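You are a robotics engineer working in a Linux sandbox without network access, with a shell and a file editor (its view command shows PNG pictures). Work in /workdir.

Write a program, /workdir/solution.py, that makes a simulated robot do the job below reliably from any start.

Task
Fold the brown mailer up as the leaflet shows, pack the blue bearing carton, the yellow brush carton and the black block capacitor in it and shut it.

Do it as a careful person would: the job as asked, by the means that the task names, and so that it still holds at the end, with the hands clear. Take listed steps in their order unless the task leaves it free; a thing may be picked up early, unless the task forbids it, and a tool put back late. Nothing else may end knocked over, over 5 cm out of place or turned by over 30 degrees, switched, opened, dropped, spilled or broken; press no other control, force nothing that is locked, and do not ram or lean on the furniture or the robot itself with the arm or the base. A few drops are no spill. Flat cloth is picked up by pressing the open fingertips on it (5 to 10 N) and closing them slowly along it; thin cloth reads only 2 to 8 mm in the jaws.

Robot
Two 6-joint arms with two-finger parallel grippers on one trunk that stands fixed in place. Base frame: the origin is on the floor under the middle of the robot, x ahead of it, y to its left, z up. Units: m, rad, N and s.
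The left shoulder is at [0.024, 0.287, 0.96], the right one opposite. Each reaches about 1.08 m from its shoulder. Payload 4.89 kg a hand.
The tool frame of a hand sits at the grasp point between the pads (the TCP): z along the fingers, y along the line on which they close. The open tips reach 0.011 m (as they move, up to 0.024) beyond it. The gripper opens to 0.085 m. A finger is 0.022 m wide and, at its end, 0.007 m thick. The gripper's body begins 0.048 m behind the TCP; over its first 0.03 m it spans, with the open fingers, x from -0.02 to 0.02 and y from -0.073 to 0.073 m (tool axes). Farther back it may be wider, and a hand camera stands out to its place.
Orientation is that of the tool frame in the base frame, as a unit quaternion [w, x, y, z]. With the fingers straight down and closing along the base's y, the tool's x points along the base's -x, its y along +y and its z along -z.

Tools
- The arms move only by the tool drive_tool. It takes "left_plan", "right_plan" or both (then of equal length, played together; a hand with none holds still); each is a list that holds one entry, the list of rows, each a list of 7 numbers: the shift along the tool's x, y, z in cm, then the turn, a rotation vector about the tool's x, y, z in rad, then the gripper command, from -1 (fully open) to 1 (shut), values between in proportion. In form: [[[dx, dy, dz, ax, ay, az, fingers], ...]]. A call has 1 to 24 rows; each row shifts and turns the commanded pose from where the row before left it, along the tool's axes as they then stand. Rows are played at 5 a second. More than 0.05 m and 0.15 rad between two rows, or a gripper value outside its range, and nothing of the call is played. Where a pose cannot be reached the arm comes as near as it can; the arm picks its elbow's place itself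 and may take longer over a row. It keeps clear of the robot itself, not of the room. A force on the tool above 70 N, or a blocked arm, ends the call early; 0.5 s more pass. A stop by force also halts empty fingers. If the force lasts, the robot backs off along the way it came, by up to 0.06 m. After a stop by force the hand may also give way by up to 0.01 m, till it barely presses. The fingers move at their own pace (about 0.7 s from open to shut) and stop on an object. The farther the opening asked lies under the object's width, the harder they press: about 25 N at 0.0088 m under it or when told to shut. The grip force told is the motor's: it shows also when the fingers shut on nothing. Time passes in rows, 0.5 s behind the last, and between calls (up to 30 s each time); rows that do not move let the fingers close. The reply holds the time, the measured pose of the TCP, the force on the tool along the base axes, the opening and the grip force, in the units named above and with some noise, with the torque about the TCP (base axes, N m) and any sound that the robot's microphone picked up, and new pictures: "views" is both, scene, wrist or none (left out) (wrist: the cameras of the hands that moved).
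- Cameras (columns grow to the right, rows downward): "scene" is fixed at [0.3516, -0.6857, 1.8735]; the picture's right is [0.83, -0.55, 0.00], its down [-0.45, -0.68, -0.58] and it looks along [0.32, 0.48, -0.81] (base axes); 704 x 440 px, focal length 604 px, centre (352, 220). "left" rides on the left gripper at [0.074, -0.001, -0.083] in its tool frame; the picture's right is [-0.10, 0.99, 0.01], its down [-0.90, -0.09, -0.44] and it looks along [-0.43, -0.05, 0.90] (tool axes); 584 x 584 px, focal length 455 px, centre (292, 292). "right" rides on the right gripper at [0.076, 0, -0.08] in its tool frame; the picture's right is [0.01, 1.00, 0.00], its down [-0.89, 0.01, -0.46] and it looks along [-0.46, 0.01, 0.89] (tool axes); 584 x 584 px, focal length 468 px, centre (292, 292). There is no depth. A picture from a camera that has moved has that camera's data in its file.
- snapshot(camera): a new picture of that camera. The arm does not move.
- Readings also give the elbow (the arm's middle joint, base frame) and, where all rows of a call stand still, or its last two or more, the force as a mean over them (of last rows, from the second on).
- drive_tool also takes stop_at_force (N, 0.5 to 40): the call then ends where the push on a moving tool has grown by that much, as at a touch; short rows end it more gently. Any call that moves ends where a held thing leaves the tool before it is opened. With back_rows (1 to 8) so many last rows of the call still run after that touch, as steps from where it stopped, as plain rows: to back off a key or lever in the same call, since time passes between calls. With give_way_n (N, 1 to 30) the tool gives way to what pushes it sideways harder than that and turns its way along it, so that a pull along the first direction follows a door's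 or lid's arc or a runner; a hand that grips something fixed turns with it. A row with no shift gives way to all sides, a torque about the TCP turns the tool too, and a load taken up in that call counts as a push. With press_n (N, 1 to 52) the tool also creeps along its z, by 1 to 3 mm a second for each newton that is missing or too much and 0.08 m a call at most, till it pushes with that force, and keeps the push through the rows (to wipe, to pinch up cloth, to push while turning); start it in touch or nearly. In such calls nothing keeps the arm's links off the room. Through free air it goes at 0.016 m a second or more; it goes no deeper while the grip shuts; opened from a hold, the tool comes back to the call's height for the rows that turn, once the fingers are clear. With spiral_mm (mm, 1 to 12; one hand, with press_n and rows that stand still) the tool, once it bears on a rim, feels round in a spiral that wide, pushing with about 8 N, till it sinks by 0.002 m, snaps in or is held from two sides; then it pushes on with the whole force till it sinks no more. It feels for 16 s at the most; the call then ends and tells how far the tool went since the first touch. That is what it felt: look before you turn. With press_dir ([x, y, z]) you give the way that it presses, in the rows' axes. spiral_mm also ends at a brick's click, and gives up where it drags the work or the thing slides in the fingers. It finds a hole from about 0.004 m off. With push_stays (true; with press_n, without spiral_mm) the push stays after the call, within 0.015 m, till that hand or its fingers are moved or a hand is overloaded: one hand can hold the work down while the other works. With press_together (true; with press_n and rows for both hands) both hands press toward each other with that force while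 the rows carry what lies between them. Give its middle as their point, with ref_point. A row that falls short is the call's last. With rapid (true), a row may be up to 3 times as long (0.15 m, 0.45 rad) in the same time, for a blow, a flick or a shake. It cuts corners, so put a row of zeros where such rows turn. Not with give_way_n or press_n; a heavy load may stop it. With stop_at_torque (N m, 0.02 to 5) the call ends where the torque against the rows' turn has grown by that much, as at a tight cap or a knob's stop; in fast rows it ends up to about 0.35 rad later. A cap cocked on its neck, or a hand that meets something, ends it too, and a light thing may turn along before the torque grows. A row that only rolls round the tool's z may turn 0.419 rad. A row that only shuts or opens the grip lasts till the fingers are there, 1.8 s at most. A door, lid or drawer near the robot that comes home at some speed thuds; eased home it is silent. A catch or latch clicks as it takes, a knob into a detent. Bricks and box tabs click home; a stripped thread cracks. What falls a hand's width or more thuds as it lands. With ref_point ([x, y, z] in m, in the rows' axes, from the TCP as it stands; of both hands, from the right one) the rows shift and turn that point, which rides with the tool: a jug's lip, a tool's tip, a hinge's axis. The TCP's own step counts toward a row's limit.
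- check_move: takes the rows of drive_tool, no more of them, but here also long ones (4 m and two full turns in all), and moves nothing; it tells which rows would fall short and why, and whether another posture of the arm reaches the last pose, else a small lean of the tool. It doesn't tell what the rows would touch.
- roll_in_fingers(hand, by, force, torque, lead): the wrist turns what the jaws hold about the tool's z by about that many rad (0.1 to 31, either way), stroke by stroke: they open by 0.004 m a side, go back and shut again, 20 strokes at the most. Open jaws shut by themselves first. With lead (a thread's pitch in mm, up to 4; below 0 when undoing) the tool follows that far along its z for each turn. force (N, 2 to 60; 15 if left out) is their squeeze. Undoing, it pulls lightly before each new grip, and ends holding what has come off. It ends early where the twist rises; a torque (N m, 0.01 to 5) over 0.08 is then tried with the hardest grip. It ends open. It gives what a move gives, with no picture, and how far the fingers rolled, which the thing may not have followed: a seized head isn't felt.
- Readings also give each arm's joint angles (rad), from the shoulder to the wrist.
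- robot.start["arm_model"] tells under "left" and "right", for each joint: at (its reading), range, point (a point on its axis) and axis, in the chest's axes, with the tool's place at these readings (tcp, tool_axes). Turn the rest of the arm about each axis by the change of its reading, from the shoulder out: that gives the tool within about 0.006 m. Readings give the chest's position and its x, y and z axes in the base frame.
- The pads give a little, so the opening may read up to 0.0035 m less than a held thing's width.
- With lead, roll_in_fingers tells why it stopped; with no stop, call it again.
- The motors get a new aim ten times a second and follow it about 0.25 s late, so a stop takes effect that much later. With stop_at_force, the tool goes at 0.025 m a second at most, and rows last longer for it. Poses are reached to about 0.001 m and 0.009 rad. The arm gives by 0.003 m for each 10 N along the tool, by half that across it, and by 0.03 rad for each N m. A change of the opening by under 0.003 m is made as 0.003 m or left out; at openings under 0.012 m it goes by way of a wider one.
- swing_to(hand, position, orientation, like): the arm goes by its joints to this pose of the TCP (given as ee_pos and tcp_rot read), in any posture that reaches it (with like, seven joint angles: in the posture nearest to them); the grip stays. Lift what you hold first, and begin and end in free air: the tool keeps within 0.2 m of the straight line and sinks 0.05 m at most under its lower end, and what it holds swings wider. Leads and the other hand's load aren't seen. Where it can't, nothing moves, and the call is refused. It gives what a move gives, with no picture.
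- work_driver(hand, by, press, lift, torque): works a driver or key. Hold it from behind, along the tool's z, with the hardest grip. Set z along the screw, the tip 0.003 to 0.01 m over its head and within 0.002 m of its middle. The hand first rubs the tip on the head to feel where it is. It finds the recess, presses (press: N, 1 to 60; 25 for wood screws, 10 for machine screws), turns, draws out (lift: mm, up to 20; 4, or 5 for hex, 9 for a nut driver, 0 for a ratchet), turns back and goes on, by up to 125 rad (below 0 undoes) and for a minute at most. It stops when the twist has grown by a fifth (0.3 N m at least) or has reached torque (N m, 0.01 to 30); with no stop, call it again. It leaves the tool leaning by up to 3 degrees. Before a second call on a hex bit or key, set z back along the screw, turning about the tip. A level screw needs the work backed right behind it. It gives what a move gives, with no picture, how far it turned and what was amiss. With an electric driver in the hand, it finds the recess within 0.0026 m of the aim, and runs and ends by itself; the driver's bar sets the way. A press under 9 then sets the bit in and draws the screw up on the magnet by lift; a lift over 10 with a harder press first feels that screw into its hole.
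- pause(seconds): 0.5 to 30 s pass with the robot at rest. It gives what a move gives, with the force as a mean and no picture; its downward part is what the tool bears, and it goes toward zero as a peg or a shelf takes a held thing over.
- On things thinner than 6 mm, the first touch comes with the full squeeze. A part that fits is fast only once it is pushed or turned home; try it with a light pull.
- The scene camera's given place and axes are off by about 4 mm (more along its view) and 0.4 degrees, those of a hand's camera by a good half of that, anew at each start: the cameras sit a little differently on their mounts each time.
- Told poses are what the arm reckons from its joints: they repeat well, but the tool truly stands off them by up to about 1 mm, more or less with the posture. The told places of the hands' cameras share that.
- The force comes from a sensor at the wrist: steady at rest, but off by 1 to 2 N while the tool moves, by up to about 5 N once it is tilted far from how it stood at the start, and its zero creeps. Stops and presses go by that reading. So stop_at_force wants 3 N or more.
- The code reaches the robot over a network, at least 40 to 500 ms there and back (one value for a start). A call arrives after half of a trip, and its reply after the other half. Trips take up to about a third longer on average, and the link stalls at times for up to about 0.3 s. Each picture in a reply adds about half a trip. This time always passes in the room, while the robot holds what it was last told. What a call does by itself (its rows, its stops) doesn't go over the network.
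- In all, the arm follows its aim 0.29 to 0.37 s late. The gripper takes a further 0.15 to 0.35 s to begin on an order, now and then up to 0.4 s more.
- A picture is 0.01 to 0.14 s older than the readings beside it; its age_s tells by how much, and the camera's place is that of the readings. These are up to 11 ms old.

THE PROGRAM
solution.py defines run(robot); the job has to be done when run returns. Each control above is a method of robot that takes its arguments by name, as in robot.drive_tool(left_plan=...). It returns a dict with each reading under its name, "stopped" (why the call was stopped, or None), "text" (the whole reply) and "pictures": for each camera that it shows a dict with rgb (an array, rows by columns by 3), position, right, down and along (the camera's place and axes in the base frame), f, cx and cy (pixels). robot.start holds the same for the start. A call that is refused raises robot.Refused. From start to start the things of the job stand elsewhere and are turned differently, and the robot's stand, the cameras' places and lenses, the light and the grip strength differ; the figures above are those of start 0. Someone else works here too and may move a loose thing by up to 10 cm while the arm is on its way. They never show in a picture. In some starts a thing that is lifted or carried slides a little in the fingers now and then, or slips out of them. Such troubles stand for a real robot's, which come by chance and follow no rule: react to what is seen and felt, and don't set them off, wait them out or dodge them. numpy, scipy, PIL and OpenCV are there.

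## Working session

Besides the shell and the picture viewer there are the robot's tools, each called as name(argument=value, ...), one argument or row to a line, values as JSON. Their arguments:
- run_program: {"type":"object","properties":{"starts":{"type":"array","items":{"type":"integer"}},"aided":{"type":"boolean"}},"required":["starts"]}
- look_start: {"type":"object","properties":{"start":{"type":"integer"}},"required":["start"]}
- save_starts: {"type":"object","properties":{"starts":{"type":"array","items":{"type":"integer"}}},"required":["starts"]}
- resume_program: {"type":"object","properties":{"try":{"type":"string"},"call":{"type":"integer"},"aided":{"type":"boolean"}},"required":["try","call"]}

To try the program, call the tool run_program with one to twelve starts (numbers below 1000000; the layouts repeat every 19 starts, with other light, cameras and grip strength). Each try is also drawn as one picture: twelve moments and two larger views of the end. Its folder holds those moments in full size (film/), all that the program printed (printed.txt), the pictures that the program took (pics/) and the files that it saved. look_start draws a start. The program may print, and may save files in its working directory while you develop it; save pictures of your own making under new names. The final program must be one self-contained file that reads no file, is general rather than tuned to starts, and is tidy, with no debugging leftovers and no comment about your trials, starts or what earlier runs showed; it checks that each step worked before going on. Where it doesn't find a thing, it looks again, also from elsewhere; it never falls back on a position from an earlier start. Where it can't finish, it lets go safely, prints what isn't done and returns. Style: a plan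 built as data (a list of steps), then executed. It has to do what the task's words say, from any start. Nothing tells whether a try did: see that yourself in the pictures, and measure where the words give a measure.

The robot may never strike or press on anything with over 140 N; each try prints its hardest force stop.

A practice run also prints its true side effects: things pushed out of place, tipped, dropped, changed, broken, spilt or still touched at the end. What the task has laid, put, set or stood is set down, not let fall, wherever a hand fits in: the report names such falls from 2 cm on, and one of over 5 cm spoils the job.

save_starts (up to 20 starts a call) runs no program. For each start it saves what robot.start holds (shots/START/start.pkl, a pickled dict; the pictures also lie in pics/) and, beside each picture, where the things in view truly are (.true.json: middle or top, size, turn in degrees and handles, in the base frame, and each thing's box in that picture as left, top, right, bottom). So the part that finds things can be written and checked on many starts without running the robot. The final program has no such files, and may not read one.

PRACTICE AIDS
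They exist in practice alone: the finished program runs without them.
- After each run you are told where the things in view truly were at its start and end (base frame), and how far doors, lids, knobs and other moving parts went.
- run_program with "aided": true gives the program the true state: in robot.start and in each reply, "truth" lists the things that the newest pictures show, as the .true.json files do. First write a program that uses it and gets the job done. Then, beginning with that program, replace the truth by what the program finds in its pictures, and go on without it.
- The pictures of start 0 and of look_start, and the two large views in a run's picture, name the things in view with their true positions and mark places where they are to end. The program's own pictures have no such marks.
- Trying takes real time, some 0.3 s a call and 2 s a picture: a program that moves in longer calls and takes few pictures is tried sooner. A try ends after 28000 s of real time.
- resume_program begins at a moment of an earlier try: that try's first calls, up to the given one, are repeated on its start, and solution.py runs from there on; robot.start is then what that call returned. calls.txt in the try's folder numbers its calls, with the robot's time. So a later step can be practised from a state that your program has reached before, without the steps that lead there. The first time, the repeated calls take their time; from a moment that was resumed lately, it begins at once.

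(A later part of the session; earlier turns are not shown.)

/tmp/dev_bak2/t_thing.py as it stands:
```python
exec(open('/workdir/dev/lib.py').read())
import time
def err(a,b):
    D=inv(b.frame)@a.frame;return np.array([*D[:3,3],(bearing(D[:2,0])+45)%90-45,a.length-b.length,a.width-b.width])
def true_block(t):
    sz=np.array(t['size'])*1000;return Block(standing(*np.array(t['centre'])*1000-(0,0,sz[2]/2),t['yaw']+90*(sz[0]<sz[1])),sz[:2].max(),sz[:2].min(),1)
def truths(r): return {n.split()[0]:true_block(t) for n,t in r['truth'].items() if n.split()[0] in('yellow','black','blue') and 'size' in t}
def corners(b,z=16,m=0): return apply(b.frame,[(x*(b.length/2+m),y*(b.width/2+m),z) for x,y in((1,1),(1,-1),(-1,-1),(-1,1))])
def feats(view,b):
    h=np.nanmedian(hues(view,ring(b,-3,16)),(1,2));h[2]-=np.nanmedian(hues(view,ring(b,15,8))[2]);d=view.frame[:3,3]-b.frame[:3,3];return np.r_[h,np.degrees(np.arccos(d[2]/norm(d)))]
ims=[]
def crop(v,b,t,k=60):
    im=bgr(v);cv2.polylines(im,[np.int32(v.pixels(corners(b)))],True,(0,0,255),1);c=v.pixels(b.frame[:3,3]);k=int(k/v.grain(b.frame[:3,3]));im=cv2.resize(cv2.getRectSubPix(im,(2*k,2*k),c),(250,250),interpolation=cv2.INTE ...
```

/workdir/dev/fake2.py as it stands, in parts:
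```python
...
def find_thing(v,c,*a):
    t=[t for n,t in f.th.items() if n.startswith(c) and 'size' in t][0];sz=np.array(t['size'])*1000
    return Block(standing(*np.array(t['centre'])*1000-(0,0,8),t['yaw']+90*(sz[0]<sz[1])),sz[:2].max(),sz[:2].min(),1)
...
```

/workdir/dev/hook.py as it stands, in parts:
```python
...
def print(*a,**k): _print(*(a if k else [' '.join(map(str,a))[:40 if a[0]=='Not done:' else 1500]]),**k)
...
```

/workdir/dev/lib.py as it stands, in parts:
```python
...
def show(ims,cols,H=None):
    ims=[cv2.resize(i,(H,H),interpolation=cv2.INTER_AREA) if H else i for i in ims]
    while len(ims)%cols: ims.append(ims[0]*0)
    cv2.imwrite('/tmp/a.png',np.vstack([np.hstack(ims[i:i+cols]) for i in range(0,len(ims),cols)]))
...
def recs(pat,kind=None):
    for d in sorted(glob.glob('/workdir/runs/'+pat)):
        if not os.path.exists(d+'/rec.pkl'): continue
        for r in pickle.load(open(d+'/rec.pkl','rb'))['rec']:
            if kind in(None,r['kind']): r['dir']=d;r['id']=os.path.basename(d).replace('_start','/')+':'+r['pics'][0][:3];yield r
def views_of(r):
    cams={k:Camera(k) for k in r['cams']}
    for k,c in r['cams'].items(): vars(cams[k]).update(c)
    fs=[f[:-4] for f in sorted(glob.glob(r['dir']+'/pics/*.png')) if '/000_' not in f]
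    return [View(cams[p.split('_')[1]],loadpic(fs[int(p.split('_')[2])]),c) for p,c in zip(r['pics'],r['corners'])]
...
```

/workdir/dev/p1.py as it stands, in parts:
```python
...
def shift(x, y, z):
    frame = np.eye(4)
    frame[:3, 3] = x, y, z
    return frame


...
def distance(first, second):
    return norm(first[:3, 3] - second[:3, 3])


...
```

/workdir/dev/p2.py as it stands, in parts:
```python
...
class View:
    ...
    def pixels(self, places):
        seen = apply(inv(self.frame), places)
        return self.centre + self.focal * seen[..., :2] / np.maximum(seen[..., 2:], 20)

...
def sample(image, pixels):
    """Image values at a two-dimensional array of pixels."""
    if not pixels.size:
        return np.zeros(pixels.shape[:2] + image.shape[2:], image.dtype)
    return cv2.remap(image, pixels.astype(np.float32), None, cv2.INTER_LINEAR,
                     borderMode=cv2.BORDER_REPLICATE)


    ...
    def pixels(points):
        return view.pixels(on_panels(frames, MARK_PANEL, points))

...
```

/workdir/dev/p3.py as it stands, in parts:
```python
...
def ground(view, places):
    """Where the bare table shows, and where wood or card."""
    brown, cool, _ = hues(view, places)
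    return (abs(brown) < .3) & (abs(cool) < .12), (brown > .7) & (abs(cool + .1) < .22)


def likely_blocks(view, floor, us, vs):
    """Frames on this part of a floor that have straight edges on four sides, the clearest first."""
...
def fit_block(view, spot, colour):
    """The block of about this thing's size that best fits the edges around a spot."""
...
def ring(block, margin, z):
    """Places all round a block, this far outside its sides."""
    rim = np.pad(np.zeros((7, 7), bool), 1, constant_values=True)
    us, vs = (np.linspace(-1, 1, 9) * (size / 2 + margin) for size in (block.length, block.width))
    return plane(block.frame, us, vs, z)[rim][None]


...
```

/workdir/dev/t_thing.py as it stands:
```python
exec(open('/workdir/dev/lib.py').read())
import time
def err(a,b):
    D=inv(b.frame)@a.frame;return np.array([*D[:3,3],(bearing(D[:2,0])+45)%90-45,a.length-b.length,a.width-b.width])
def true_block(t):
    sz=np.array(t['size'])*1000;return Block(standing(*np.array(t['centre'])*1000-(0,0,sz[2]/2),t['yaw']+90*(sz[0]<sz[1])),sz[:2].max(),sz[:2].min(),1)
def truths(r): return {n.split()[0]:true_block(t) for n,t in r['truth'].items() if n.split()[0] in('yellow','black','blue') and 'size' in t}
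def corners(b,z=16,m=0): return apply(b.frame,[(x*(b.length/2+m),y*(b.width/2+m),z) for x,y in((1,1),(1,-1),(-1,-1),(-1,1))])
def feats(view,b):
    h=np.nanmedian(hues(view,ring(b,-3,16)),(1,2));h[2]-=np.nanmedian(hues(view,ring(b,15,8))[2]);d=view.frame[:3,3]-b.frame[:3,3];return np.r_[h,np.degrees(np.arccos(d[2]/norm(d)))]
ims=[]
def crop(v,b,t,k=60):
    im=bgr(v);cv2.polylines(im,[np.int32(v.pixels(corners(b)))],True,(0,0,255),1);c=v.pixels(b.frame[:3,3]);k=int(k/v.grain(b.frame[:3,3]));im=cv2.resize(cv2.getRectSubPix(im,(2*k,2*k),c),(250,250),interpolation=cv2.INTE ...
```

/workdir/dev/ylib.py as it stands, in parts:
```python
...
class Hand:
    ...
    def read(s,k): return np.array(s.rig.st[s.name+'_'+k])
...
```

run_program(
  starts=[1911,1913,1914,1916,1918,1908],
  aided=true,
)

```text
start 1911: the program ran to its end; ended at 768 s after 345 calls; force stops 0; side effects: none; picture: runs/051_start1911/film.png
truly, at the start (base frame, m): brown mailer middle [0.737, -0.006, 0.733], turned -102.0 degrees; blue bearing carton middle [0.956, -0.308, 0.748], turned -45.0 degrees; brown mailer inside top [0.741, -0.006, 0.734], turned -102.0 degrees; yellow brush carton middle [0.888, -0.309, 0.748], turned 55.0 degrees; black block capacitor middle [0.809, -0.286, 0.748], turned -57.0 degrees; brown mailer left front ear middle [0.686, 0.12, 0.733], turned to -0.0 degrees (shut 90.0, open 0.0); brown mailer right inner wall middle [0.695, -0.212, 0.733], turned to -0.0 degrees (shut 90.0, open 0.0); brown mailer front wall middle [0.662, 0.01, 0.733], turned to -0.0 degrees (shut 90.0, open 0.0); brown mailer right wall top middle [0.702, -0.175, 0.733], turned to -0.0 degrees (shut 90.0, open 0.0); brown mailer left outer wall middle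 [0.764, 0.126, 0.733], turned to -0.0 degrees (shut 90.0, open 0.0); brown mailer left wall top middle [0.772, 0.164, 0.733], turned to -0.0 degrees (shut 90.0, open 0.0); brown mailer right outer wall middle [0.71, -0.137, 0.733], turned to -0.0 degrees (shut 90.0, open 0.0); brown mailer left inner wall middle [0.779, 0.201, 0.733], turned to -0.0 degrees (shut 90.0, open 0.0); brown mailer right front ear middle [0.641, -0.101, 0.733], turned to -0.0 degrees (shut 90.0, open 0.0); order board middle [0.88, -0.304, 0.736], turned 79.0 degrees; brown mailer right back ear middle [0.788, -0.131, 0.733], turned to 0.0 degrees (shut 90.0, open 0.0)
truly, at the end (base frame, m): brown mailer right wall top middle [0.701, -0.147, 0.803], turned to 94.7 degrees (shut 90.0, open 0.0); brown mailer left wall top middle [0.699, 0.043, 0.803], turned to 94.2 degrees (shut 90.0, open 0.0); brown mailer right lid wing middle [0.705, -0.139, 0.777], turned to 89.4 degrees (shut 90.0, open 0.0); brown mailer left lid wing middle [0.703, 0.035, 0.777], turned to 89.7 degrees (shut 90.0, open 0.0); brown mailer right outer wall middle [0.702, -0.15, 0.768], turned to 89.6 degrees (shut 90.0, open 0.0); brown mailer left outer wall middle [0.699, 0.047, 0.768], turned to 89.6 degrees (shut 90.0, open 0.0); brown mailer right front ear middle [0.678, -0.147, 0.766], turned to 89.3 degrees (shut 90.0, open 0.0); brown mailer right inner wall middle [0.701, -0.143, 0.768], turned to 84.7 degrees (shut 90.0, open 0.0); brown mailer left inner wall middle [0.699, 0.04, 0.769], turned to 85.2 degrees (shut 90.0, open 0.0); brown mailer left front ear middle [0.675, 0.043, 0.766], turned to 89.3 degrees (shut 90.0, open 0.0); brown mailer lid middle [0.701, -0.052, 0.802], turned to 91.0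 degrees (shut 90.0, open 0.0); brown mailer tuck flap middle [0.661, -0.052, 0.769], turned to 88.6 degrees (shut 90.0, open 0.0); brown mailer front wall middle [0.658, -0.052, 0.768], turned to 89.3 degrees (shut 90.0, open 0.0); brown mailer back wall middle [0.741, -0.051, 0.768], turned to 91.1 degrees (shut 90.0, open 0.0); order board middle [0.88, -0.304, 0.736], turned 79.0 degrees
truly, parts that move: brown mailer left front ear turns from 90 (shut) to 0 (open) degrees: -0 at the start, -0 to 132.6 on the way, 89.3 at the end; brown mailer right inner wall turns from 90 (shut) to 0 (open) degrees: -0 at the start, -0 to 99.1 on the way, 84.7 at the end; brown mailer front wall turns from 90 (shut) to 0 (open) degrees: -0 at the start, -0 to 113.2 on the way, 89.3 at the end; brown mailer right wall top turns from 90 (shut) to 0 (open) degrees: -0 at the start, -0 to 100 on the way, 94.7 at the end; brown mailer left outer wall turns from 90 (shut) to 0 (open) degrees: -0 at the start, -0.1 to 90.3 on the way, 89.6 at the end; brown mailer left wall top turns from 90 (shut) to 0 (open) degrees: -0 at the start, -0 to 99.9 on the way, 94.2 at the end; brown mailer right outer wall turns from 90 (shut) to 0 (open) degrees: -0 at the start, -0 to 90.3 on the way, 89.6 at the end; brown mailer left inner wall turns from 90 (shut) to 0 (open) degrees: -0 at the start, -0 to 110 on the way, 85.2 at the end
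The mailer is folded, packed and shut.

start 1913: the program ran to its end; ended at 717 s after 346 calls; force stops 0; side effects: none; picture: runs/051_start1913/film.png
truly, at the start (base frame, m): brown mailer middle [0.724, -0.108, 0.728], turned -119.0 degrees; blue bearing carton middle [0.707, -0.412, 0.743], turned 159.0 degrees; brown mailer inside top [0.727, -0.11, 0.729], turned -119.0 degrees; yellow brush carton middle [0.772, -0.442, 0.742], turned 162.0 degrees; black block capacitor middle [0.843, -0.415, 0.742], turned -9.0 degrees; brown mailer left front ear middle [0.713, 0.027, 0.728], turned to -0.0 degrees (shut 90.0, open 0.0); brown mailer front wall middle [0.657, -0.071, 0.728], turned to -0.0 degrees (shut 90.0, open 0.0); brown mailer left outer wall middle [0.789, 0.009, 0.728], turned to -0.0 degrees (shut 90.0, open 0.0); brown mailer right front ear middle [0.603, -0.171, 0.728], turned to -0.0 degrees (shut 90.0, open 0.0); brown mailer right inner wall middle [0.621, -0.293, 0.728], turned to -0.0 degrees (shut 90.0, open 0.0); brown mailer left wall top middle [0.808, 0.043, 0.728], turned to -0.0 degrees (shut 90.0, open 0.0); order board middle [0.779, -0.419, 0.731], turned -88.0 degrees; brown mailer left inner wall middle [0.826, 0.076, 0.728], turned to -0.0 degrees (shut 90.0, open 0.0); brown mailer right wall top middle [0.64, -0.26, 0.728], turned to -0.0 degrees (shut 90.0, open 0.0); brown mailer right outer wall middle [0.659, -0.226, 0.728], turned to -0.0 degrees (shut 90.0, open 0.0); brown mailer left back ear middle [0.844, -0.046, 0.728], turned to 0.0 degrees (shut 90.0, open 0.0)
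truly, at the end (base frame, m): brown mailer left wall top middle [0.692, -0.081, 0.799], turned to 81.6 degrees (shut 90.0, open 0.0); brown mailer right wall top middle [0.68, -0.271, 0.799], turned to 94.5 degrees (shut 90.0, open 0.0); brown mailer left lid wing middle [0.695, -0.09, 0.773], turned to 90.2 degrees (shut 90.0, open 0.0); brown mailer right lid wing middle [0.684, -0.264, 0.773], turned to 89.4 degrees (shut 90.0, open 0.0); brown mailer left outer wall middle [0.692, -0.078, 0.764], turned to 89.7 degrees (shut 90.0, open 0.0); brown mailer left inner wall middle [0.692, -0.085, 0.765], turned to 97.7 degrees (shut 90.0, open 0.0); brown mailer right outer wall middle [0.68, -0.275, 0.764], turned to 89.6 degrees (shut 90.0, open 0.0); brown mailer left front ear middle [0.668, -0.08, 0.762], turned to 89.3 degrees (shut 90.0, open 0.0); brown mailer right front ear middle [0.656, -0.27, 0.762], turned to 89.3 degrees (shut 90.0, open 0.0); brown mailer right inner wall middle [0.68, -0.268, 0.764], turned to 85.0 degrees (shut 90.0, open 0.0); brown mailer lid middle [0.686, -0.176, 0.797], turned to 91.2 degrees (shut 90.0, open 0.0); brown mailer tuck flap middle [0.647, -0.174, 0.764], turned to 88.5 degrees (shut 90.0, open 0.0); brown mailer front wall middle [0.644, -0.174, 0.763], turned to 89.3 degrees (shut 90.0, open 0.0); brown mailer back wall middle [0.727, -0.179, 0.764], turned to 91.1 degrees (shut 90.0, open 0.0); order board middle [0.779, -0.419, 0.731], turned -88.0 degrees
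truly, parts that move: brown mailer left front ear turns from 90 (shut) to 0 (open) degrees: -0 at the start, -0 to 131 on the way, 89.3 at the end; brown mailer front wall turns from 90 (shut) to 0 (open) degrees: -0 at the start, -0 to 115.1 on the way, 89.3 at the end; brown mailer left outer wall turns from 90 (shut) to 0 (open) degrees: -0 at the start, -0.3 to 90.4 on the way, 89.7 at the end; brown mailer right front ear turns from 90 (shut) to 0 (open) degrees: -0 at the start, -0 to 134.2 on the way, 89.3 at the end; brown mailer right inner wall turns from 90 (shut) to 0 (open) degrees: -0 at the start, -0 to 109.9 on the way, 85 at the end; brown mailer left wall top turns from 90 (shut) to 0 (open) degrees: -0 at the start, -0.3 to 99.9 on the way, 81.6 at the end; brown mailer left inner wall turns from 90 (shut) to 0 (open) degrees: -0 at the start, -0.1 to 109.7 on the way, 97.7 at the end; brown mailer right wall top turns from 90 (shut) to 0 (open) degrees: -0 at the start, -0 to 99.9 on the way, 94.5 at the end
The mailer is folded, packed and shut.

start 1914: the program ran to its end; ended at 754 s after 347 calls; force stops 0; side effects: none; picture: runs/051_start1914/film.png
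truly, at the start (base frame, m): brown mailer middle [0.767, 0.011, 0.734], turned -94.0 degrees; blue bearing carton middle [0.764, -0.304, 0.749], turned -53.0 degrees; brown mailer inside top [0.771, 0.011, 0.736], turned -94.0 degrees; yellow brush carton middle [0.844, -0.284, 0.749], turned 173.0 degrees; black block capacitor middle [0.935, -0.277, 0.75], turned -124.0 degrees; brown mailer front wall middle [0.691, 0.017, 0.734], turned to -0.0 degrees (shut 90.0, open 0.0); brown mailer left front ear middle [0.701, 0.13, 0.734], turned to -0.0 degrees (shut 90.0, open 0.0); order board middle [0.843, -0.296, 0.737], turned -89.0 degrees; brown mailer right front ear middle [0.684, -0.095, 0.734], turned to -0.0 degrees (shut 90.0, open 0.0); brown mailer right inner wall middle [0.751, -0.199, 0.734], turned to -0.0 degrees (shut 90.0, open 0.0); brown mailer left outer wall middle [0.778, 0.145, 0.734], turned to -0.0 degrees (shut 90.0, open 0.0); brown mailer left wall top middle [0.781, 0.184, 0.734], turned to -0.0 degrees (shut 90.0, open 0.0); brown mailer right wall top middle [0.754, -0.161, 0.734], turned to -0.0 degrees (shut 90.0, open 0.0); brown mailer left inner wall middle [0.784, 0.221, 0.734], turned to -0.0 degrees (shut 90.0, open 0.0); brown mailer right outer wall middle [0.757, -0.122, 0.734], turned to -0.0 degrees (shut 90.0, open 0.0); brown mailer left back ear middle [0.851, 0.118, 0.734], turned to 0.0 degrees (shut 90.0, open 0.0)
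truly, at the end (base frame, m): brown mailer left wall top middle [0.733, 0.042, 0.805], turned to 94.5 degrees (shut 90.0, open 0.0); brown mailer right wall top middle [0.724, -0.149, 0.805], turned to 94.5 degrees (shut 90.0, open 0.0); brown mailer left lid wing middle [0.736, 0.033, 0.779], turned to 91.5 degrees (shut 90.0, open 0.0); brown mailer right lid wing middle [0.728, -0.141, 0.779], turned to 89.2 degrees (shut 90.0, open 0.0); brown mailer left outer wall middle [0.733, 0.045, 0.77], turned to 89.6 degrees (shut 90.0, open 0.0); brown mailer right outer wall middle [0.724, -0.152, 0.77], turned to 89.6 degrees (shut 90.0, open 0.0); brown mailer left inner wall middle [0.733, 0.038, 0.77], turned to 85.0 degrees (shut 90.0, open 0.0); brown mailer left front ear middle [0.709, 0.043, 0.768], turned to 89.3 degrees (shut 90.0, open 0.0); brown mailer right front ear middle [0.701, -0.147, 0.768], turned to 89.3 degrees (shut 90.0, open 0.0); brown mailer right inner wall middle [0.725, -0.145, 0.77], turned to 85.0 degrees (shut 90.0, open 0.0); brown mailer lid middle [0.729, -0.053, 0.804], turned to 91.1 degrees (shut 90.0, open 0.0); brown mailer tuck flap middle [0.69, -0.052, 0.77], turned to 88.5 degrees (shut 90.0, open 0.0); brown mailer front wall middle [0.687, -0.052, 0.769], turned to 89.3 degrees (shut 90.0, open 0.0); brown mailer back wall middle [0.77, -0.055, 0.77], turned to 91.1 degrees (shut 90.0, open 0.0); order board middle [0.843, -0.296, 0.737], turned -89.0 degrees
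truly, parts that move: brown mailer front wall turns from 90 (shut) to 0 (open) degrees: -0 at the start, -0 to 114.4 on the way, 89.3 at the end; brown mailer left front ear turns from 90 (shut) to 0 (open) degrees: -0 at the start, -0 to 133.5 on the way, 89.3 at the end; brown mailer right front ear turns from 90 (shut) to 0 (open) degrees: -0 at the start, -0 to 136.7 on the way, 89.3 at the end; brown mailer right inner wall turns from 90 (shut) to 0 (open) degrees: -0 at the start, -0 to 110.1 on the way, 85 at the end; brown mailer left outer wall turns from 90 (shut) to 0 (open) degrees: -0 at the start, -0.1 to 90.3 on the way, 89.6 at the end; brown mailer left wall top turns from 90 (shut) to 0 (open) degrees: -0 at the start, -0 to 99.8 on the way, 94.5 at the end; brown mailer right wall top turns from 90 (shut) to 0 (open) degrees: -0 at the start, -0 to 99.8 on the way, 94.5 at the end; brown mailer left inner wall turns from 90 (shut) to 0 (open) degrees: -0 at the start, -0 to 99.4 on the way, 85 at the end
The mailer is folded, packed and shut.

start 1916: the program ran to its end; ended at 712 s after 342 calls; force stops 0; side effects: none; picture: runs/051_start1916/film.png
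truly, at the start (base frame, m): brown mailer middle [0.767, 0.062, 0.73], turned -116.0 degrees; blue bearing carton middle [0.815, -0.211, 0.745], turned 146.0 degrees; brown mailer inside top [0.77, 0.061, 0.731], turned -116.0 degrees; yellow brush carton middle [0.9, -0.241, 0.745], turned -76.0 degrees; black block capacitor middle [0.973, -0.232, 0.745], turned 102.0 degrees; brown mailer front wall middle [0.698, 0.096, 0.73], turned to -0.0 degrees (shut 90.0, open 0.0); brown mailer left front ear middle [0.748, 0.197, 0.73], turned to -0.0 degrees (shut 90.0, open 0.0); brown mailer right front ear middle [0.65, -0.007, 0.73], turned to -0.0 degrees (shut 90.0, open 0.0); brown mailer left outer wall middle [0.825, 0.183, 0.73], turned to -0.0 degrees (shut 90.0, open 0.0); brown mailer left wall top middle [0.842, 0.218, 0.73], turned to -0.0 degrees (shut 90.0, open 0.0); brown mailer right outer wall middle [0.709, -0.058, 0.73], turned to -0.0 degrees (shut 90.0, open 0.0); brown mailer right inner wall middle [0.675, -0.128, 0.73], turned to -0.0 degrees (shut 90.0, open 0.0); brown mailer left inner wall middle [0.858, 0.252, 0.73], turned to -0.0 degrees (shut 90.0, open 0.0); brown mailer back wall middle [0.836, 0.029, 0.73], turned to -0.0 degrees (shut 90.0, open 0.0); brown mailer left back ear middle [0.883, 0.132, 0.73], turned to 0.0 degrees (shut 90.0, open 0.0); brown mailer right wall top middle [0.692, -0.093, 0.73], turned to -0.0 degrees (shut 90.0, open 0.0)
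truly, at the end (base frame, m): brown mailer right wall top middle [0.729, -0.08, 0.8], turned to 94.5 degrees (shut 90.0, open 0.0); brown mailer left wall top middle [0.725, 0.11, 0.801], turned to 92.4 degrees (shut 90.0, open 0.0); brown mailer right lid wing middle [0.732, -0.072, 0.774], turned to 90.1 degrees (shut 90.0, open 0.0); brown mailer left lid wing middle [0.729, 0.102, 0.774], turned to 89.2 degrees (shut 90.0, open 0.0); brown mailer right outer wall middle [0.729, -0.084, 0.765], turned to 89.6 degrees (shut 90.0, open 0.0); brown mailer left outer wall middle [0.725, 0.113, 0.765], turned to 89.6 degrees (shut 90.0, open 0.0); brown mailer right inner wall middle [0.729, -0.077, 0.766], turned to 84.9 degrees (shut 90.0, open 0.0); brown mailer right front ear middle [0.705, -0.081, 0.764], turned to 89.3 degrees (shut 90.0, open 0.0); brown mailer left inner wall middle [0.725, 0.106, 0.766], turned to 87.0 degrees (shut 90.0, open 0.0); brown mailer left front ear middle [0.701, 0.109, 0.764], turned to 89.3 degrees (shut 90.0, open 0.0); brown mailer lid middle [0.727, 0.015, 0.799], turned to 91.2 degrees (shut 90.0, open 0.0); brown mailer tuck flap middle [0.688, 0.014, 0.766], turned to 88.5 degrees (shut 90.0, open 0.0); brown mailer front wall middle [0.685, 0.014, 0.765], turned to 89.3 degrees (shut 90.0, open 0.0); brown mailer back wall middle [0.768, 0.016, 0.765], turned to 91.1 degrees (shut 90.0, open 0.0); order board middle [0.892, -0.233, 0.733], turned -99.0 degrees
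truly, parts that move: brown mailer front wall turns from 90 (shut) to 0 (open) degrees: -0 at the start, -0 to 115.5 on the way, 89.3 at the end; brown mailer left front ear turns from 90 (shut) to 0 (open) degrees: -0 at the start, -0 to 132.7 on the way, 89.3 at the end; brown mailer right front ear turns from 90 (shut) to 0 (open) degrees: -0 at the start, -0 to 137 on the way, 89.3 at the end; brown mailer left outer wall turns from 90 (shut) to 0 (open) degrees: -0 at the start, -0 to 90.3 on the way, 89.6 at the end; brown mailer left wall top turns from 90 (shut) to 0 (open) degrees: -0 at the start, -0 to 99.7 on the way, 92.4 at the end; brown mailer right outer wall turns from 90 (shut) to 0 (open) degrees: -0 at the start, -0.2 to 90.3 on the way, 89.6 at the end; brown mailer right inner wall turns from 90 (shut) to 0 (open) degrees: -0 at the start, -0 to 99.1 on the way, 84.9 at the end; brown mailer left inner wall turns from 90 (shut) to 0 (open) degrees: -0 at the start, -0 to 109.6 on the way, 87 at the end
The mailer is folded, packed and shut.

start 1918: the program ran to its end; ended at 449 s after 194 calls; force stops 0; side effects: none; picture: runs/051_start1918/film.png
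truly, at the start (base frame, m): brown mailer middle [0.703, -0.012, 0.723], turned -92.0 degrees; blue bearing carton middle [0.658, -0.334, 0.738], turned -78.0 degrees; brown mailer inside top [0.707, -0.012, 0.724], turned -92.0 degrees; yellow brush carton middle [0.749, -0.313, 0.739], turned 95.0 degrees; black block capacitor middle [0.841, -0.274, 0.739], turned -54.0 degrees; brown mailer left front ear middle [0.632, 0.104, 0.723], turned to -0.0 degrees (shut 90.0, open 0.0); brown mailer front wall middle [0.626, -0.009, 0.723], turned to -0.0 degrees (shut 90.0, open 0.0); brown mailer left outer wall middle [0.708, 0.122, 0.723], turned to -0.0 degrees (shut 90.0, open 0.0); brown mailer left wall top middle [0.71, 0.161, 0.723], turned to -0.0 degrees (shut 90.0, open 0.0); brown mailer left inner wall middle [0.711, 0.199, 0.723], turned to -0.0 degrees (shut 90.0, open 0.0); order board middle [0.762, -0.315, 0.726], turned -77.0 degrees; brown mailer left back ear middle [0.782, 0.098, 0.723], turned to 0.0 degrees (shut 90.0, open 0.0); brown mailer back wall middle [0.78, -0.014, 0.723], turned to -0.0 degrees (shut 90.0, open 0.0); brown mailer right front ear middle [0.624, -0.121, 0.723], turned to -0.0 degrees (shut 90.0, open 0.0); brown mailer right inner wall middle [0.695, -0.222, 0.723], turned to -0.0 degrees (shut 90.0, open 0.0); brown mailer right outer wall middle [0.698, -0.145, 0.723], turned to -0.0 degrees (shut 90.0, open 0.0)
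truly, at the end (base frame, m): brown mailer middle [0.675, 0.02, 0.723], turned -91.0 degrees; brown mailer inside top [0.679, 0.02, 0.724], turned -91.0 degrees; yellow brush carton middle [0.719, -0.315, 0.739], turned 100.0 degrees; black block capacitor middle [0.841, -0.274, 0.739], turned -54.0 degrees; brown mailer left wall top middle [0.677, 0.116, 0.794], turned to 94.0 degrees (shut 90.0, open 0.0); brown mailer left lid wing middle [0.772, 0.13, 0.818], turned to 0.1 degrees (shut 90.0, open 0.0); brown mailer left outer wall middle [0.677, 0.119, 0.759], turned to 89.6 degrees (shut 90.0, open 0.0); brown mailer left inner wall middle [0.676, 0.112, 0.759], turned to 85.5 degrees (shut 90.0, open 0.0); brown mailer left front ear middle [0.653, 0.116, 0.757], turned to 89.3 degrees (shut 90.0, open 0.0); brown mailer left back ear middle [0.719, 0.115, 0.761], turned to 89.1 degrees (shut 90.0, open 0.0); brown mailer tuck flap middle [0.807, 0.018, 0.882], turned to 0.3 degrees (shut 90.0, open 0.0); brown mailer lid middle [0.771, 0.018, 0.819], turned to -0.1 degrees (shut 90.0, open 0.0); brown mailer right wall top middle [0.673, -0.075, 0.794], turned to 94.7 degrees (shut 90.0, open 0.0); brown mailer front wall middle [0.633, 0.021, 0.758], turned to 89.4 degrees (shut 90.0, open 0.0); brown mailer back wall middle [0.734, 0.019, 0.754], turned to 60.4 degrees (shut 90.0, open 0.0); brown mailer right lid wing middle [0.768, -0.093, 0.817], turned to 0.0 degrees (shut 90.0, open 0.0)
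truly, parts that move: brown mailer left front ear turns from 90 (shut) to 0 (open) degrees: -0 at the start, -0 to 133.3 on the way, 89.3 at the end; brown mailer front wall turns from 90 (shut) to 0 (open) degrees: -0 at the start, -0 to 115.4 on the way, 89.4 at the end; brown mailer left outer wall turns from 90 (shut) to 0 (open) degrees: -0 at the start, -0.4 to 90.3 on the way, 89.6 at the end; brown mailer left wall top turns from 90 (shut) to 0 (open) degrees: -0 at the start, -0 to 99.8 on the way, 94 at the end; brown mailer left inner wall turns from 90 (shut) to 0 (open) degrees: -0 at the start, -0 to 109.9 on the way, 85.5 at the end; brown mailer left back ear turns from 90 (shut) to 0 (open) degrees: 0 at the start, 0 to 130.3 on the way, 89.1 at the end; brown mailer back wall turns from 90 (shut) to 0 (open) degrees: -0 at the start, -0 to 119.2 on the way, 60.4 at the end; brown mailer right front ear turns from 90 (shut) to 0 (open) degrees: -0 at the start, -0 to 134.2 on the way, 89.3 at the end
check failed in pack the yellow brush carton
Stopped at "pack the yellow brush carton": the yellow thing cannot be found.
Not done: pack the yellow brush carton;

start 1908: the program ran to its end; ended at 386 s after 194 calls; force stops 0; side effects: none; picture: runs/051_start1908/film.png
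truly, at the start (base frame, m): brown mailer middle [0.782, -0.064, 0.74], turned -76.0 degrees; blue bearing carton middle [0.727, -0.359, 0.755], turned 149.0 degrees; brown mailer inside top [0.785, -0.063, 0.741], turned -76.0 degrees; yellow brush carton middle [0.796, -0.373, 0.755], turned 72.0 degrees; black block capacitor middle [0.899, -0.392, 0.755], turned -2.0 degrees; brown mailer left front ear middle [0.682, 0.028, 0.74], turned to -0.0 degrees (shut 90.0, open 0.0); brown mailer left wall top middle [0.74, 0.104, 0.74], turned to -0.0 degrees (shut 90.0, open 0.0); brown mailer left inner wall middle [0.731, 0.141, 0.74], turned to -0.0 degrees (shut 90.0, open 0.0); brown mailer left outer wall middle [0.749, 0.066, 0.74], turned to -0.0 degrees (shut 90.0, open 0.0); brown mailer front wall middle [0.707, -0.082, 0.74], turned to -0.0 degrees (shut 90.0, open 0.0); brown mailer left back ear middle [0.828, 0.064, 0.74], turned to 0.0 degrees (shut 90.0, open 0.0); brown mailer back wall middle [0.857, -0.045, 0.74], turned to -0.0 degrees (shut 90.0, open 0.0); brown mailer left lid wing middle [0.901, 0.081, 0.74], turned to 0.0 degrees (shut 90.0, open 0.0); brown mailer right front ear middle [0.736, -0.191, 0.74], turned to -0.0 degrees (shut 90.0, open 0.0); order board middle [0.81, -0.375, 0.743], turned -113.0 degrees; brown mailer lid middle [0.93, -0.027, 0.74], turned to -0.0 degrees (shut 90.0, open 0.0)
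truly, at the end (base frame, m): brown mailer middle [0.752, -0.012, 0.74], turned -96.0 degrees; blue bearing carton middle [0.727, -0.359, 0.755], turned 149.0 degrees; brown mailer inside top [0.756, -0.013, 0.741], turned -96.0 degrees; yellow brush carton middle [0.796, -0.373, 0.755], turned 72.0 degrees; black block capacitor middle [0.899, -0.392, 0.755], turned -2.0 degrees; brown mailer left wall top middle [0.762, 0.082, 0.81], turned to 94.7 degrees (shut 90.0, open 0.0); brown mailer left lid wing middle [0.858, 0.089, 0.835], turned to 0.1 degrees (shut 90.0, open 0.0); brown mailer left outer wall middle [0.762, 0.086, 0.775], turned to 89.6 degrees (shut 90.0, open 0.0); brown mailer left front ear middle [0.738, 0.085, 0.773], turned to 89.3 degrees (shut 90.0, open 0.0); brown mailer left inner wall middle [0.762, 0.079, 0.775], turned to 84.7 degrees (shut 90.0, open 0.0); brown mailer left back ear middle [0.804, 0.078, 0.778], turned to 89.1 degrees (shut 90.0, open 0.0); brown mailer tuck flap middle [0.881, -0.026, 0.899], turned to 0.2 degrees (shut 90.0, open 0.0); brown mailer lid middle [0.847, -0.023, 0.837], turned to 0.0 degrees (shut 90.0, open 0.0); brown mailer right wall top middle [0.741, -0.107, 0.81], turned to 94.0 degrees (shut 90.0, open 0.0); brown mailer front wall middle [0.71, -0.008, 0.775], turned to 89.5 degrees (shut 90.0, open 0.0); brown mailer back wall middle [0.81, -0.019, 0.771], turned to 60.9 degrees (shut 90.0, open 0.0)
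truly, parts that move: brown mailer left front ear turns from 90 (shut) to 0 (open) degrees: -0 at the start, -0 to 132.4 on the way, 89.3 at the end; brown mailer left wall top turns from 90 (shut) to 0 (open) degrees: -0 at the start, -0 to 99.8 on the way, 94.7 at the end; brown mailer left inner wall turns from 90 (shut) to 0 (open) degrees: -0 at the start, -0 to 99.7 on the way, 84.7 at the end; brown mailer left outer wall turns from 90 (shut) to 0 (open) degrees: -0 at the start, -0.1 to 90.3 on the way, 89.6 at the end; brown mailer front wall turns from 90 (shut) to 0 (open) degrees: -0 at the start, -0 to 114.5 on the way, 89.5 at the end; brown mailer left back ear turns from 90 (shut) to 0 (open) degrees: 0 at the start, 0 to 127.1 on the way, 89.1 at the end; brown mailer back wall turns from 90 (shut) to 0 (open) degrees: -0 at the start, -0 to 120 on the way, 60.9 at the end; brown mailer left lid wing turns from 90 (shut) to 0 (open) degrees: 0 at the start, 0 to 0.1 on the way, 0.1 at the end
check failed in slide the front wall over the edge
Stopped at "pack the yellow brush carton": the yellow thing cannot be found.
Not done: pack the yellow brush carton;
```

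```bash
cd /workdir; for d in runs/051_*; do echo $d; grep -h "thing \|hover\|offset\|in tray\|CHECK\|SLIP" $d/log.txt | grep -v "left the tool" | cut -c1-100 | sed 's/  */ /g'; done
```

```text
runs/051_start1908
 CHECK FAILED
 thing 188_right_51 yellow none
 thing 190_right_52 yellow none
 thing 192_right_53 yellow none
 thing 194_right_54 yellow none
runs/051_start1911
 thing 177_right_46 yellow [258.9 -77. 9.5] 54x36 c0.33 err[-1.2 1. -1.5] true [54. 35. 16.]
 hover 54x34 c0.74 [-1.2 -0.2 -0.5]
 offset -0.25 190 [ 0.9 -0.1 -7.9]
 in tray True 1 [51.9]
 thing 203_right_52 black [180.8 -52.4 9.5] 46x31 c0.45 err[-0. -1.5 -0.5] true [49. 33. 16.]
 hover 48x32 c0.54 [ -0.5 -0.7 -179.5]
 offset 1.5 216 [ 1.9 0.5 -7.3]
 in tray True 1 [ 51.9 -50.1]
 thing 229_right_58 blue none
 thing 231_right_59 blue [328.2 -78.6 9.5] 44x44 c0.55 err[ 0.6 -1. 0.5] true [44. 44. 16.]
 hover 44x44 c0.75 [ 0.9 -0.5 90.5]
 offset 0.75 244 [ 1. 0.5 -7.1]
 in tray True 1 [ 51.9 -50.1 -0.6]
runs/051_start1913
 thing 176_right_46 yellow none
 thing 178_right_47 yellow none
 thing 180_right_48 yellow [181.4 -74.7 9.5] 58x36 c0.48 err[ 1.8 -0.3 -0.5] true [58. 37. 15.]
 hover 57x36 c0.69 [ 2.8 -0.6 -0.5]
 offset -0.75 193 [ 2.4 -0.5 -8.1]
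 in tray True 1 [52.9]
 thing 206_right_54 black [251.1 -43.8 9.5] 44x31 c0.49 err[-1.1 0.2 0.5] true [49. 34. 15.]
 hover 48x32 c0.70 [ -2.4 0.5 -179.5]
 offset -0.25 219 [ 2.2 -0.2 -6.4]
 in tray True 1 [ 52.9 -49.4]
 thing 232_right_60 blue [114. -48.9 9.5] 43x43 c0.49 err[ 2.3 0.1 -0.5] true [44. 44. 16.]
 hover 44x43 c0.88 [ 2.6 -0.9 -90.5]
 offset 0.75 245 [ 2.9 -0.2 -7.1]
 in tray True 1 [ 52.9 -49.4 0.4]
runs/051_start1914
 thing 179_right_46 yellow [204.7 -39.2 9.5] 56x36 c0.41 err[2.5 0.5 0. ] true [56. 36. 15.]
 hover 55x35 c0.61 [ 1.8 -0.3 -1. ]
 offset -0.25 192 [ 1.8 -0.2 -8.7]
 in tray True 1 [53.1]
 thing 205_right_52 black [296.5 -27.4 9.5] 44x29 c0.57 err[ 0.9 -0.9 0. ] true [44. 30. 17.]
 hover 44x31 c0.63 [ 1. 0.6 178. ]
 offset 0.0 218 [ 1.3 0.4 -8.6]
 in tray True 1 [ 53.1 -49.9]
 thing 231_right_58 blue [126.7 -63. 9.5] 43x43 c0.50 err[-1.2 -1.3 0. ] true [44. 44. 16.]
 hover 43x44 c0.73 [ 0.1 -0.8 90. ]
 offset -0.75 244 [ 0.8 0.1 -8.6]
 in tray True 1 [ 53.1 -49.9 -0.6]
runs/051_start1916
 thing 176_right_46 yellow [244.4 -76.3 9.5] 54x35 c0.34 err[-0.3 -0.8 -0.5] true [55. 35. 16.]
 hover 54x34 c0.65 [ 1. 0.7 -179.5]
 offset -0.25 189 [ 0.9 0.3 -6.5]
 in tray True 1 [52.4]
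 thing 202_right_52 black [318.5 -69.2 9.5] 44x28 c0.51 err[ 0.1 -0.1 0.5] true [45. 31. 16.]
 hover 44x31 c0.44 [-0.4 -0.3 0.5]
 offset 0.25 215 [ 1. 0.3 -5.4]
 in tray True 1 [ 52.4 -48.1]
 thing 228_right_58 blue [159.1 -44.7 9.5] 43x44 c0.51 err[ 1.3 1.5 -0.5] true [44. 44. 16.]
 hover 44x44 c0.88 [ 1.5 0.2 -90.5]
 offset 1.5 241 [ 2.2 -0.5 -5.1]
 in tray True 1 [ 52.4 -48.1 -0.5]
runs/051_start1918
 thing 175_right_46 yellow none
 thing 177_right_47 yellow none
 thing 179_right_48 yellow [160. -57.8 9.5] 56x36 c0.57 err[-0.3 -0.3 1. ] true [57. 37. 17.]
 hover 56x36 c0.64 [-1.3 -0.1 1. ]
 CHECK FAILED
 thing 188_right_50 yellow none
 thing 190_right_51 yellow none
 thing 192_right_52 yellow none
 thing 194_right_53 yellow none
```

```bash
cd /workdir && cat > dev/t11.py <<'E'
exec(open('/workdir/dev/t_thing.py').read())
# overview records in which the wanted thing is not found
for r in recs(sys.argv[1],'thing'):
    v=views_of(r)[0];c=r['colour'];t=truths(r).get(c)
    if t and not find_thing(v,c,r['table']):
        f=fit_block(v,t.frame,c);sp=likely_blocks(v,r['table']@shift(0,0,9.5),(0,460),(-230,170))
        print(r['id'],c,feats(v,f),f'{f.clarity:.2f}',np.mean(ground(v,ring(f,15,8)),(1,2)),[i for i,s in enumerate(sp) if distance(s,t.frame)<20],v.camera.card,v.camera.table,np.median(sample(v.colour,v.pixels(ring(f,-3,16))),(0,1)).round());crop(v,f,r['id'],80)
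show(ims[:18],6)
E
time python3 dev/t11.py '051*'
```

```text
051/1908:188 yellow [ 0.93 -0.45  0.23 37.43] 0.29 [0. 1.] [2] [ 0.2  -0.34] [-0.17 -0.2 ] [256. 256. 115.]
051/1908:190 yellow [ 0.71 -0.22  0.68  7.38] 0.98 [0. 1.] [1] [ 0.2  -0.34] [-0.17 -0.2 ] [256. 256. 147.]
051/1908:192 yellow [ nan  nan  nan 21.5] 0.00 [0.   0.34] [] [ 0.2  -0.34] [-0.17 -0.2 ] [226. 211.  74.]
051/1908:194 yellow [  nan   nan   nan 43.48] 0.00 [0.   0.22] [] [ 0.2  -0.34] [-0.17 -0.2 ] [196. 141.  33.]
051/1911:229 blue [-1.04  0.45 -0.05 51.78] 0.27 [0.16 0.84] [0] [ 0.15 -0.21] [-0.12 -0.1 ] [101. 129. 205.]
051/1913:176 yellow [ 0.55 -0.05  0.3  40.1 ] 0.34 [0.19 0.59] [2] [ 0.16 -0.18] [-0.17 -0.11] [217. 218. 175.]
051/1913:178 yellow [0.37 0.14 0.41 9.39] 0.72 [0.16 0.81] [1] [ 0.16 -0.18] [-0.17 -0.11] [237. 241. 239.]
051/1918:175 yellow [ 1.33 -0.44  0.35 38.2 ] 0.27 [0. 1.] [2] [ 0.04 -0.23] [-0.28 -0.04] [222. 241. 118.]
051/1918:177 yellow [ 0.54  0.01  0.51 12.57] 0.65 [0.   0.97] [1] [ 0.04 -0.23] [-0.28 -0.04] [200. 222. 192.]
051/1918:188 yellow [ 1.03 -0.29  0.37 34.88] 0.22 [0. 1.] [2] [ 0.04 -0.23] [-0.28 -0.04] [229. 253. 152.]
051/1918:190 yellow [ 1.09 -0.29  0.51 14.15] 0.54 [0.19 0.72] [1] [ 0.04 -0.23] [-0.28 -0.04] [194. 210. 124.]
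051/1918:192 yellow [ 2.08 -0.74  0.47 15.32] 0.18 [0.   0.75] [1] [ 0.04 -0.23] [-0.28 -0.04] [201. 199.  62.]
051/1918:194 yellow [  nan   nan   nan 40.28] 0.00 [0.   0.28] [] [ 0.04 -0.23] [-0.28 -0.04] [105.  90.  27.]<string>:10: RuntimeWarning: All-NaN slice encountered

real	1m14.176s
user	1m13.139s
sys	0m0.951s
```

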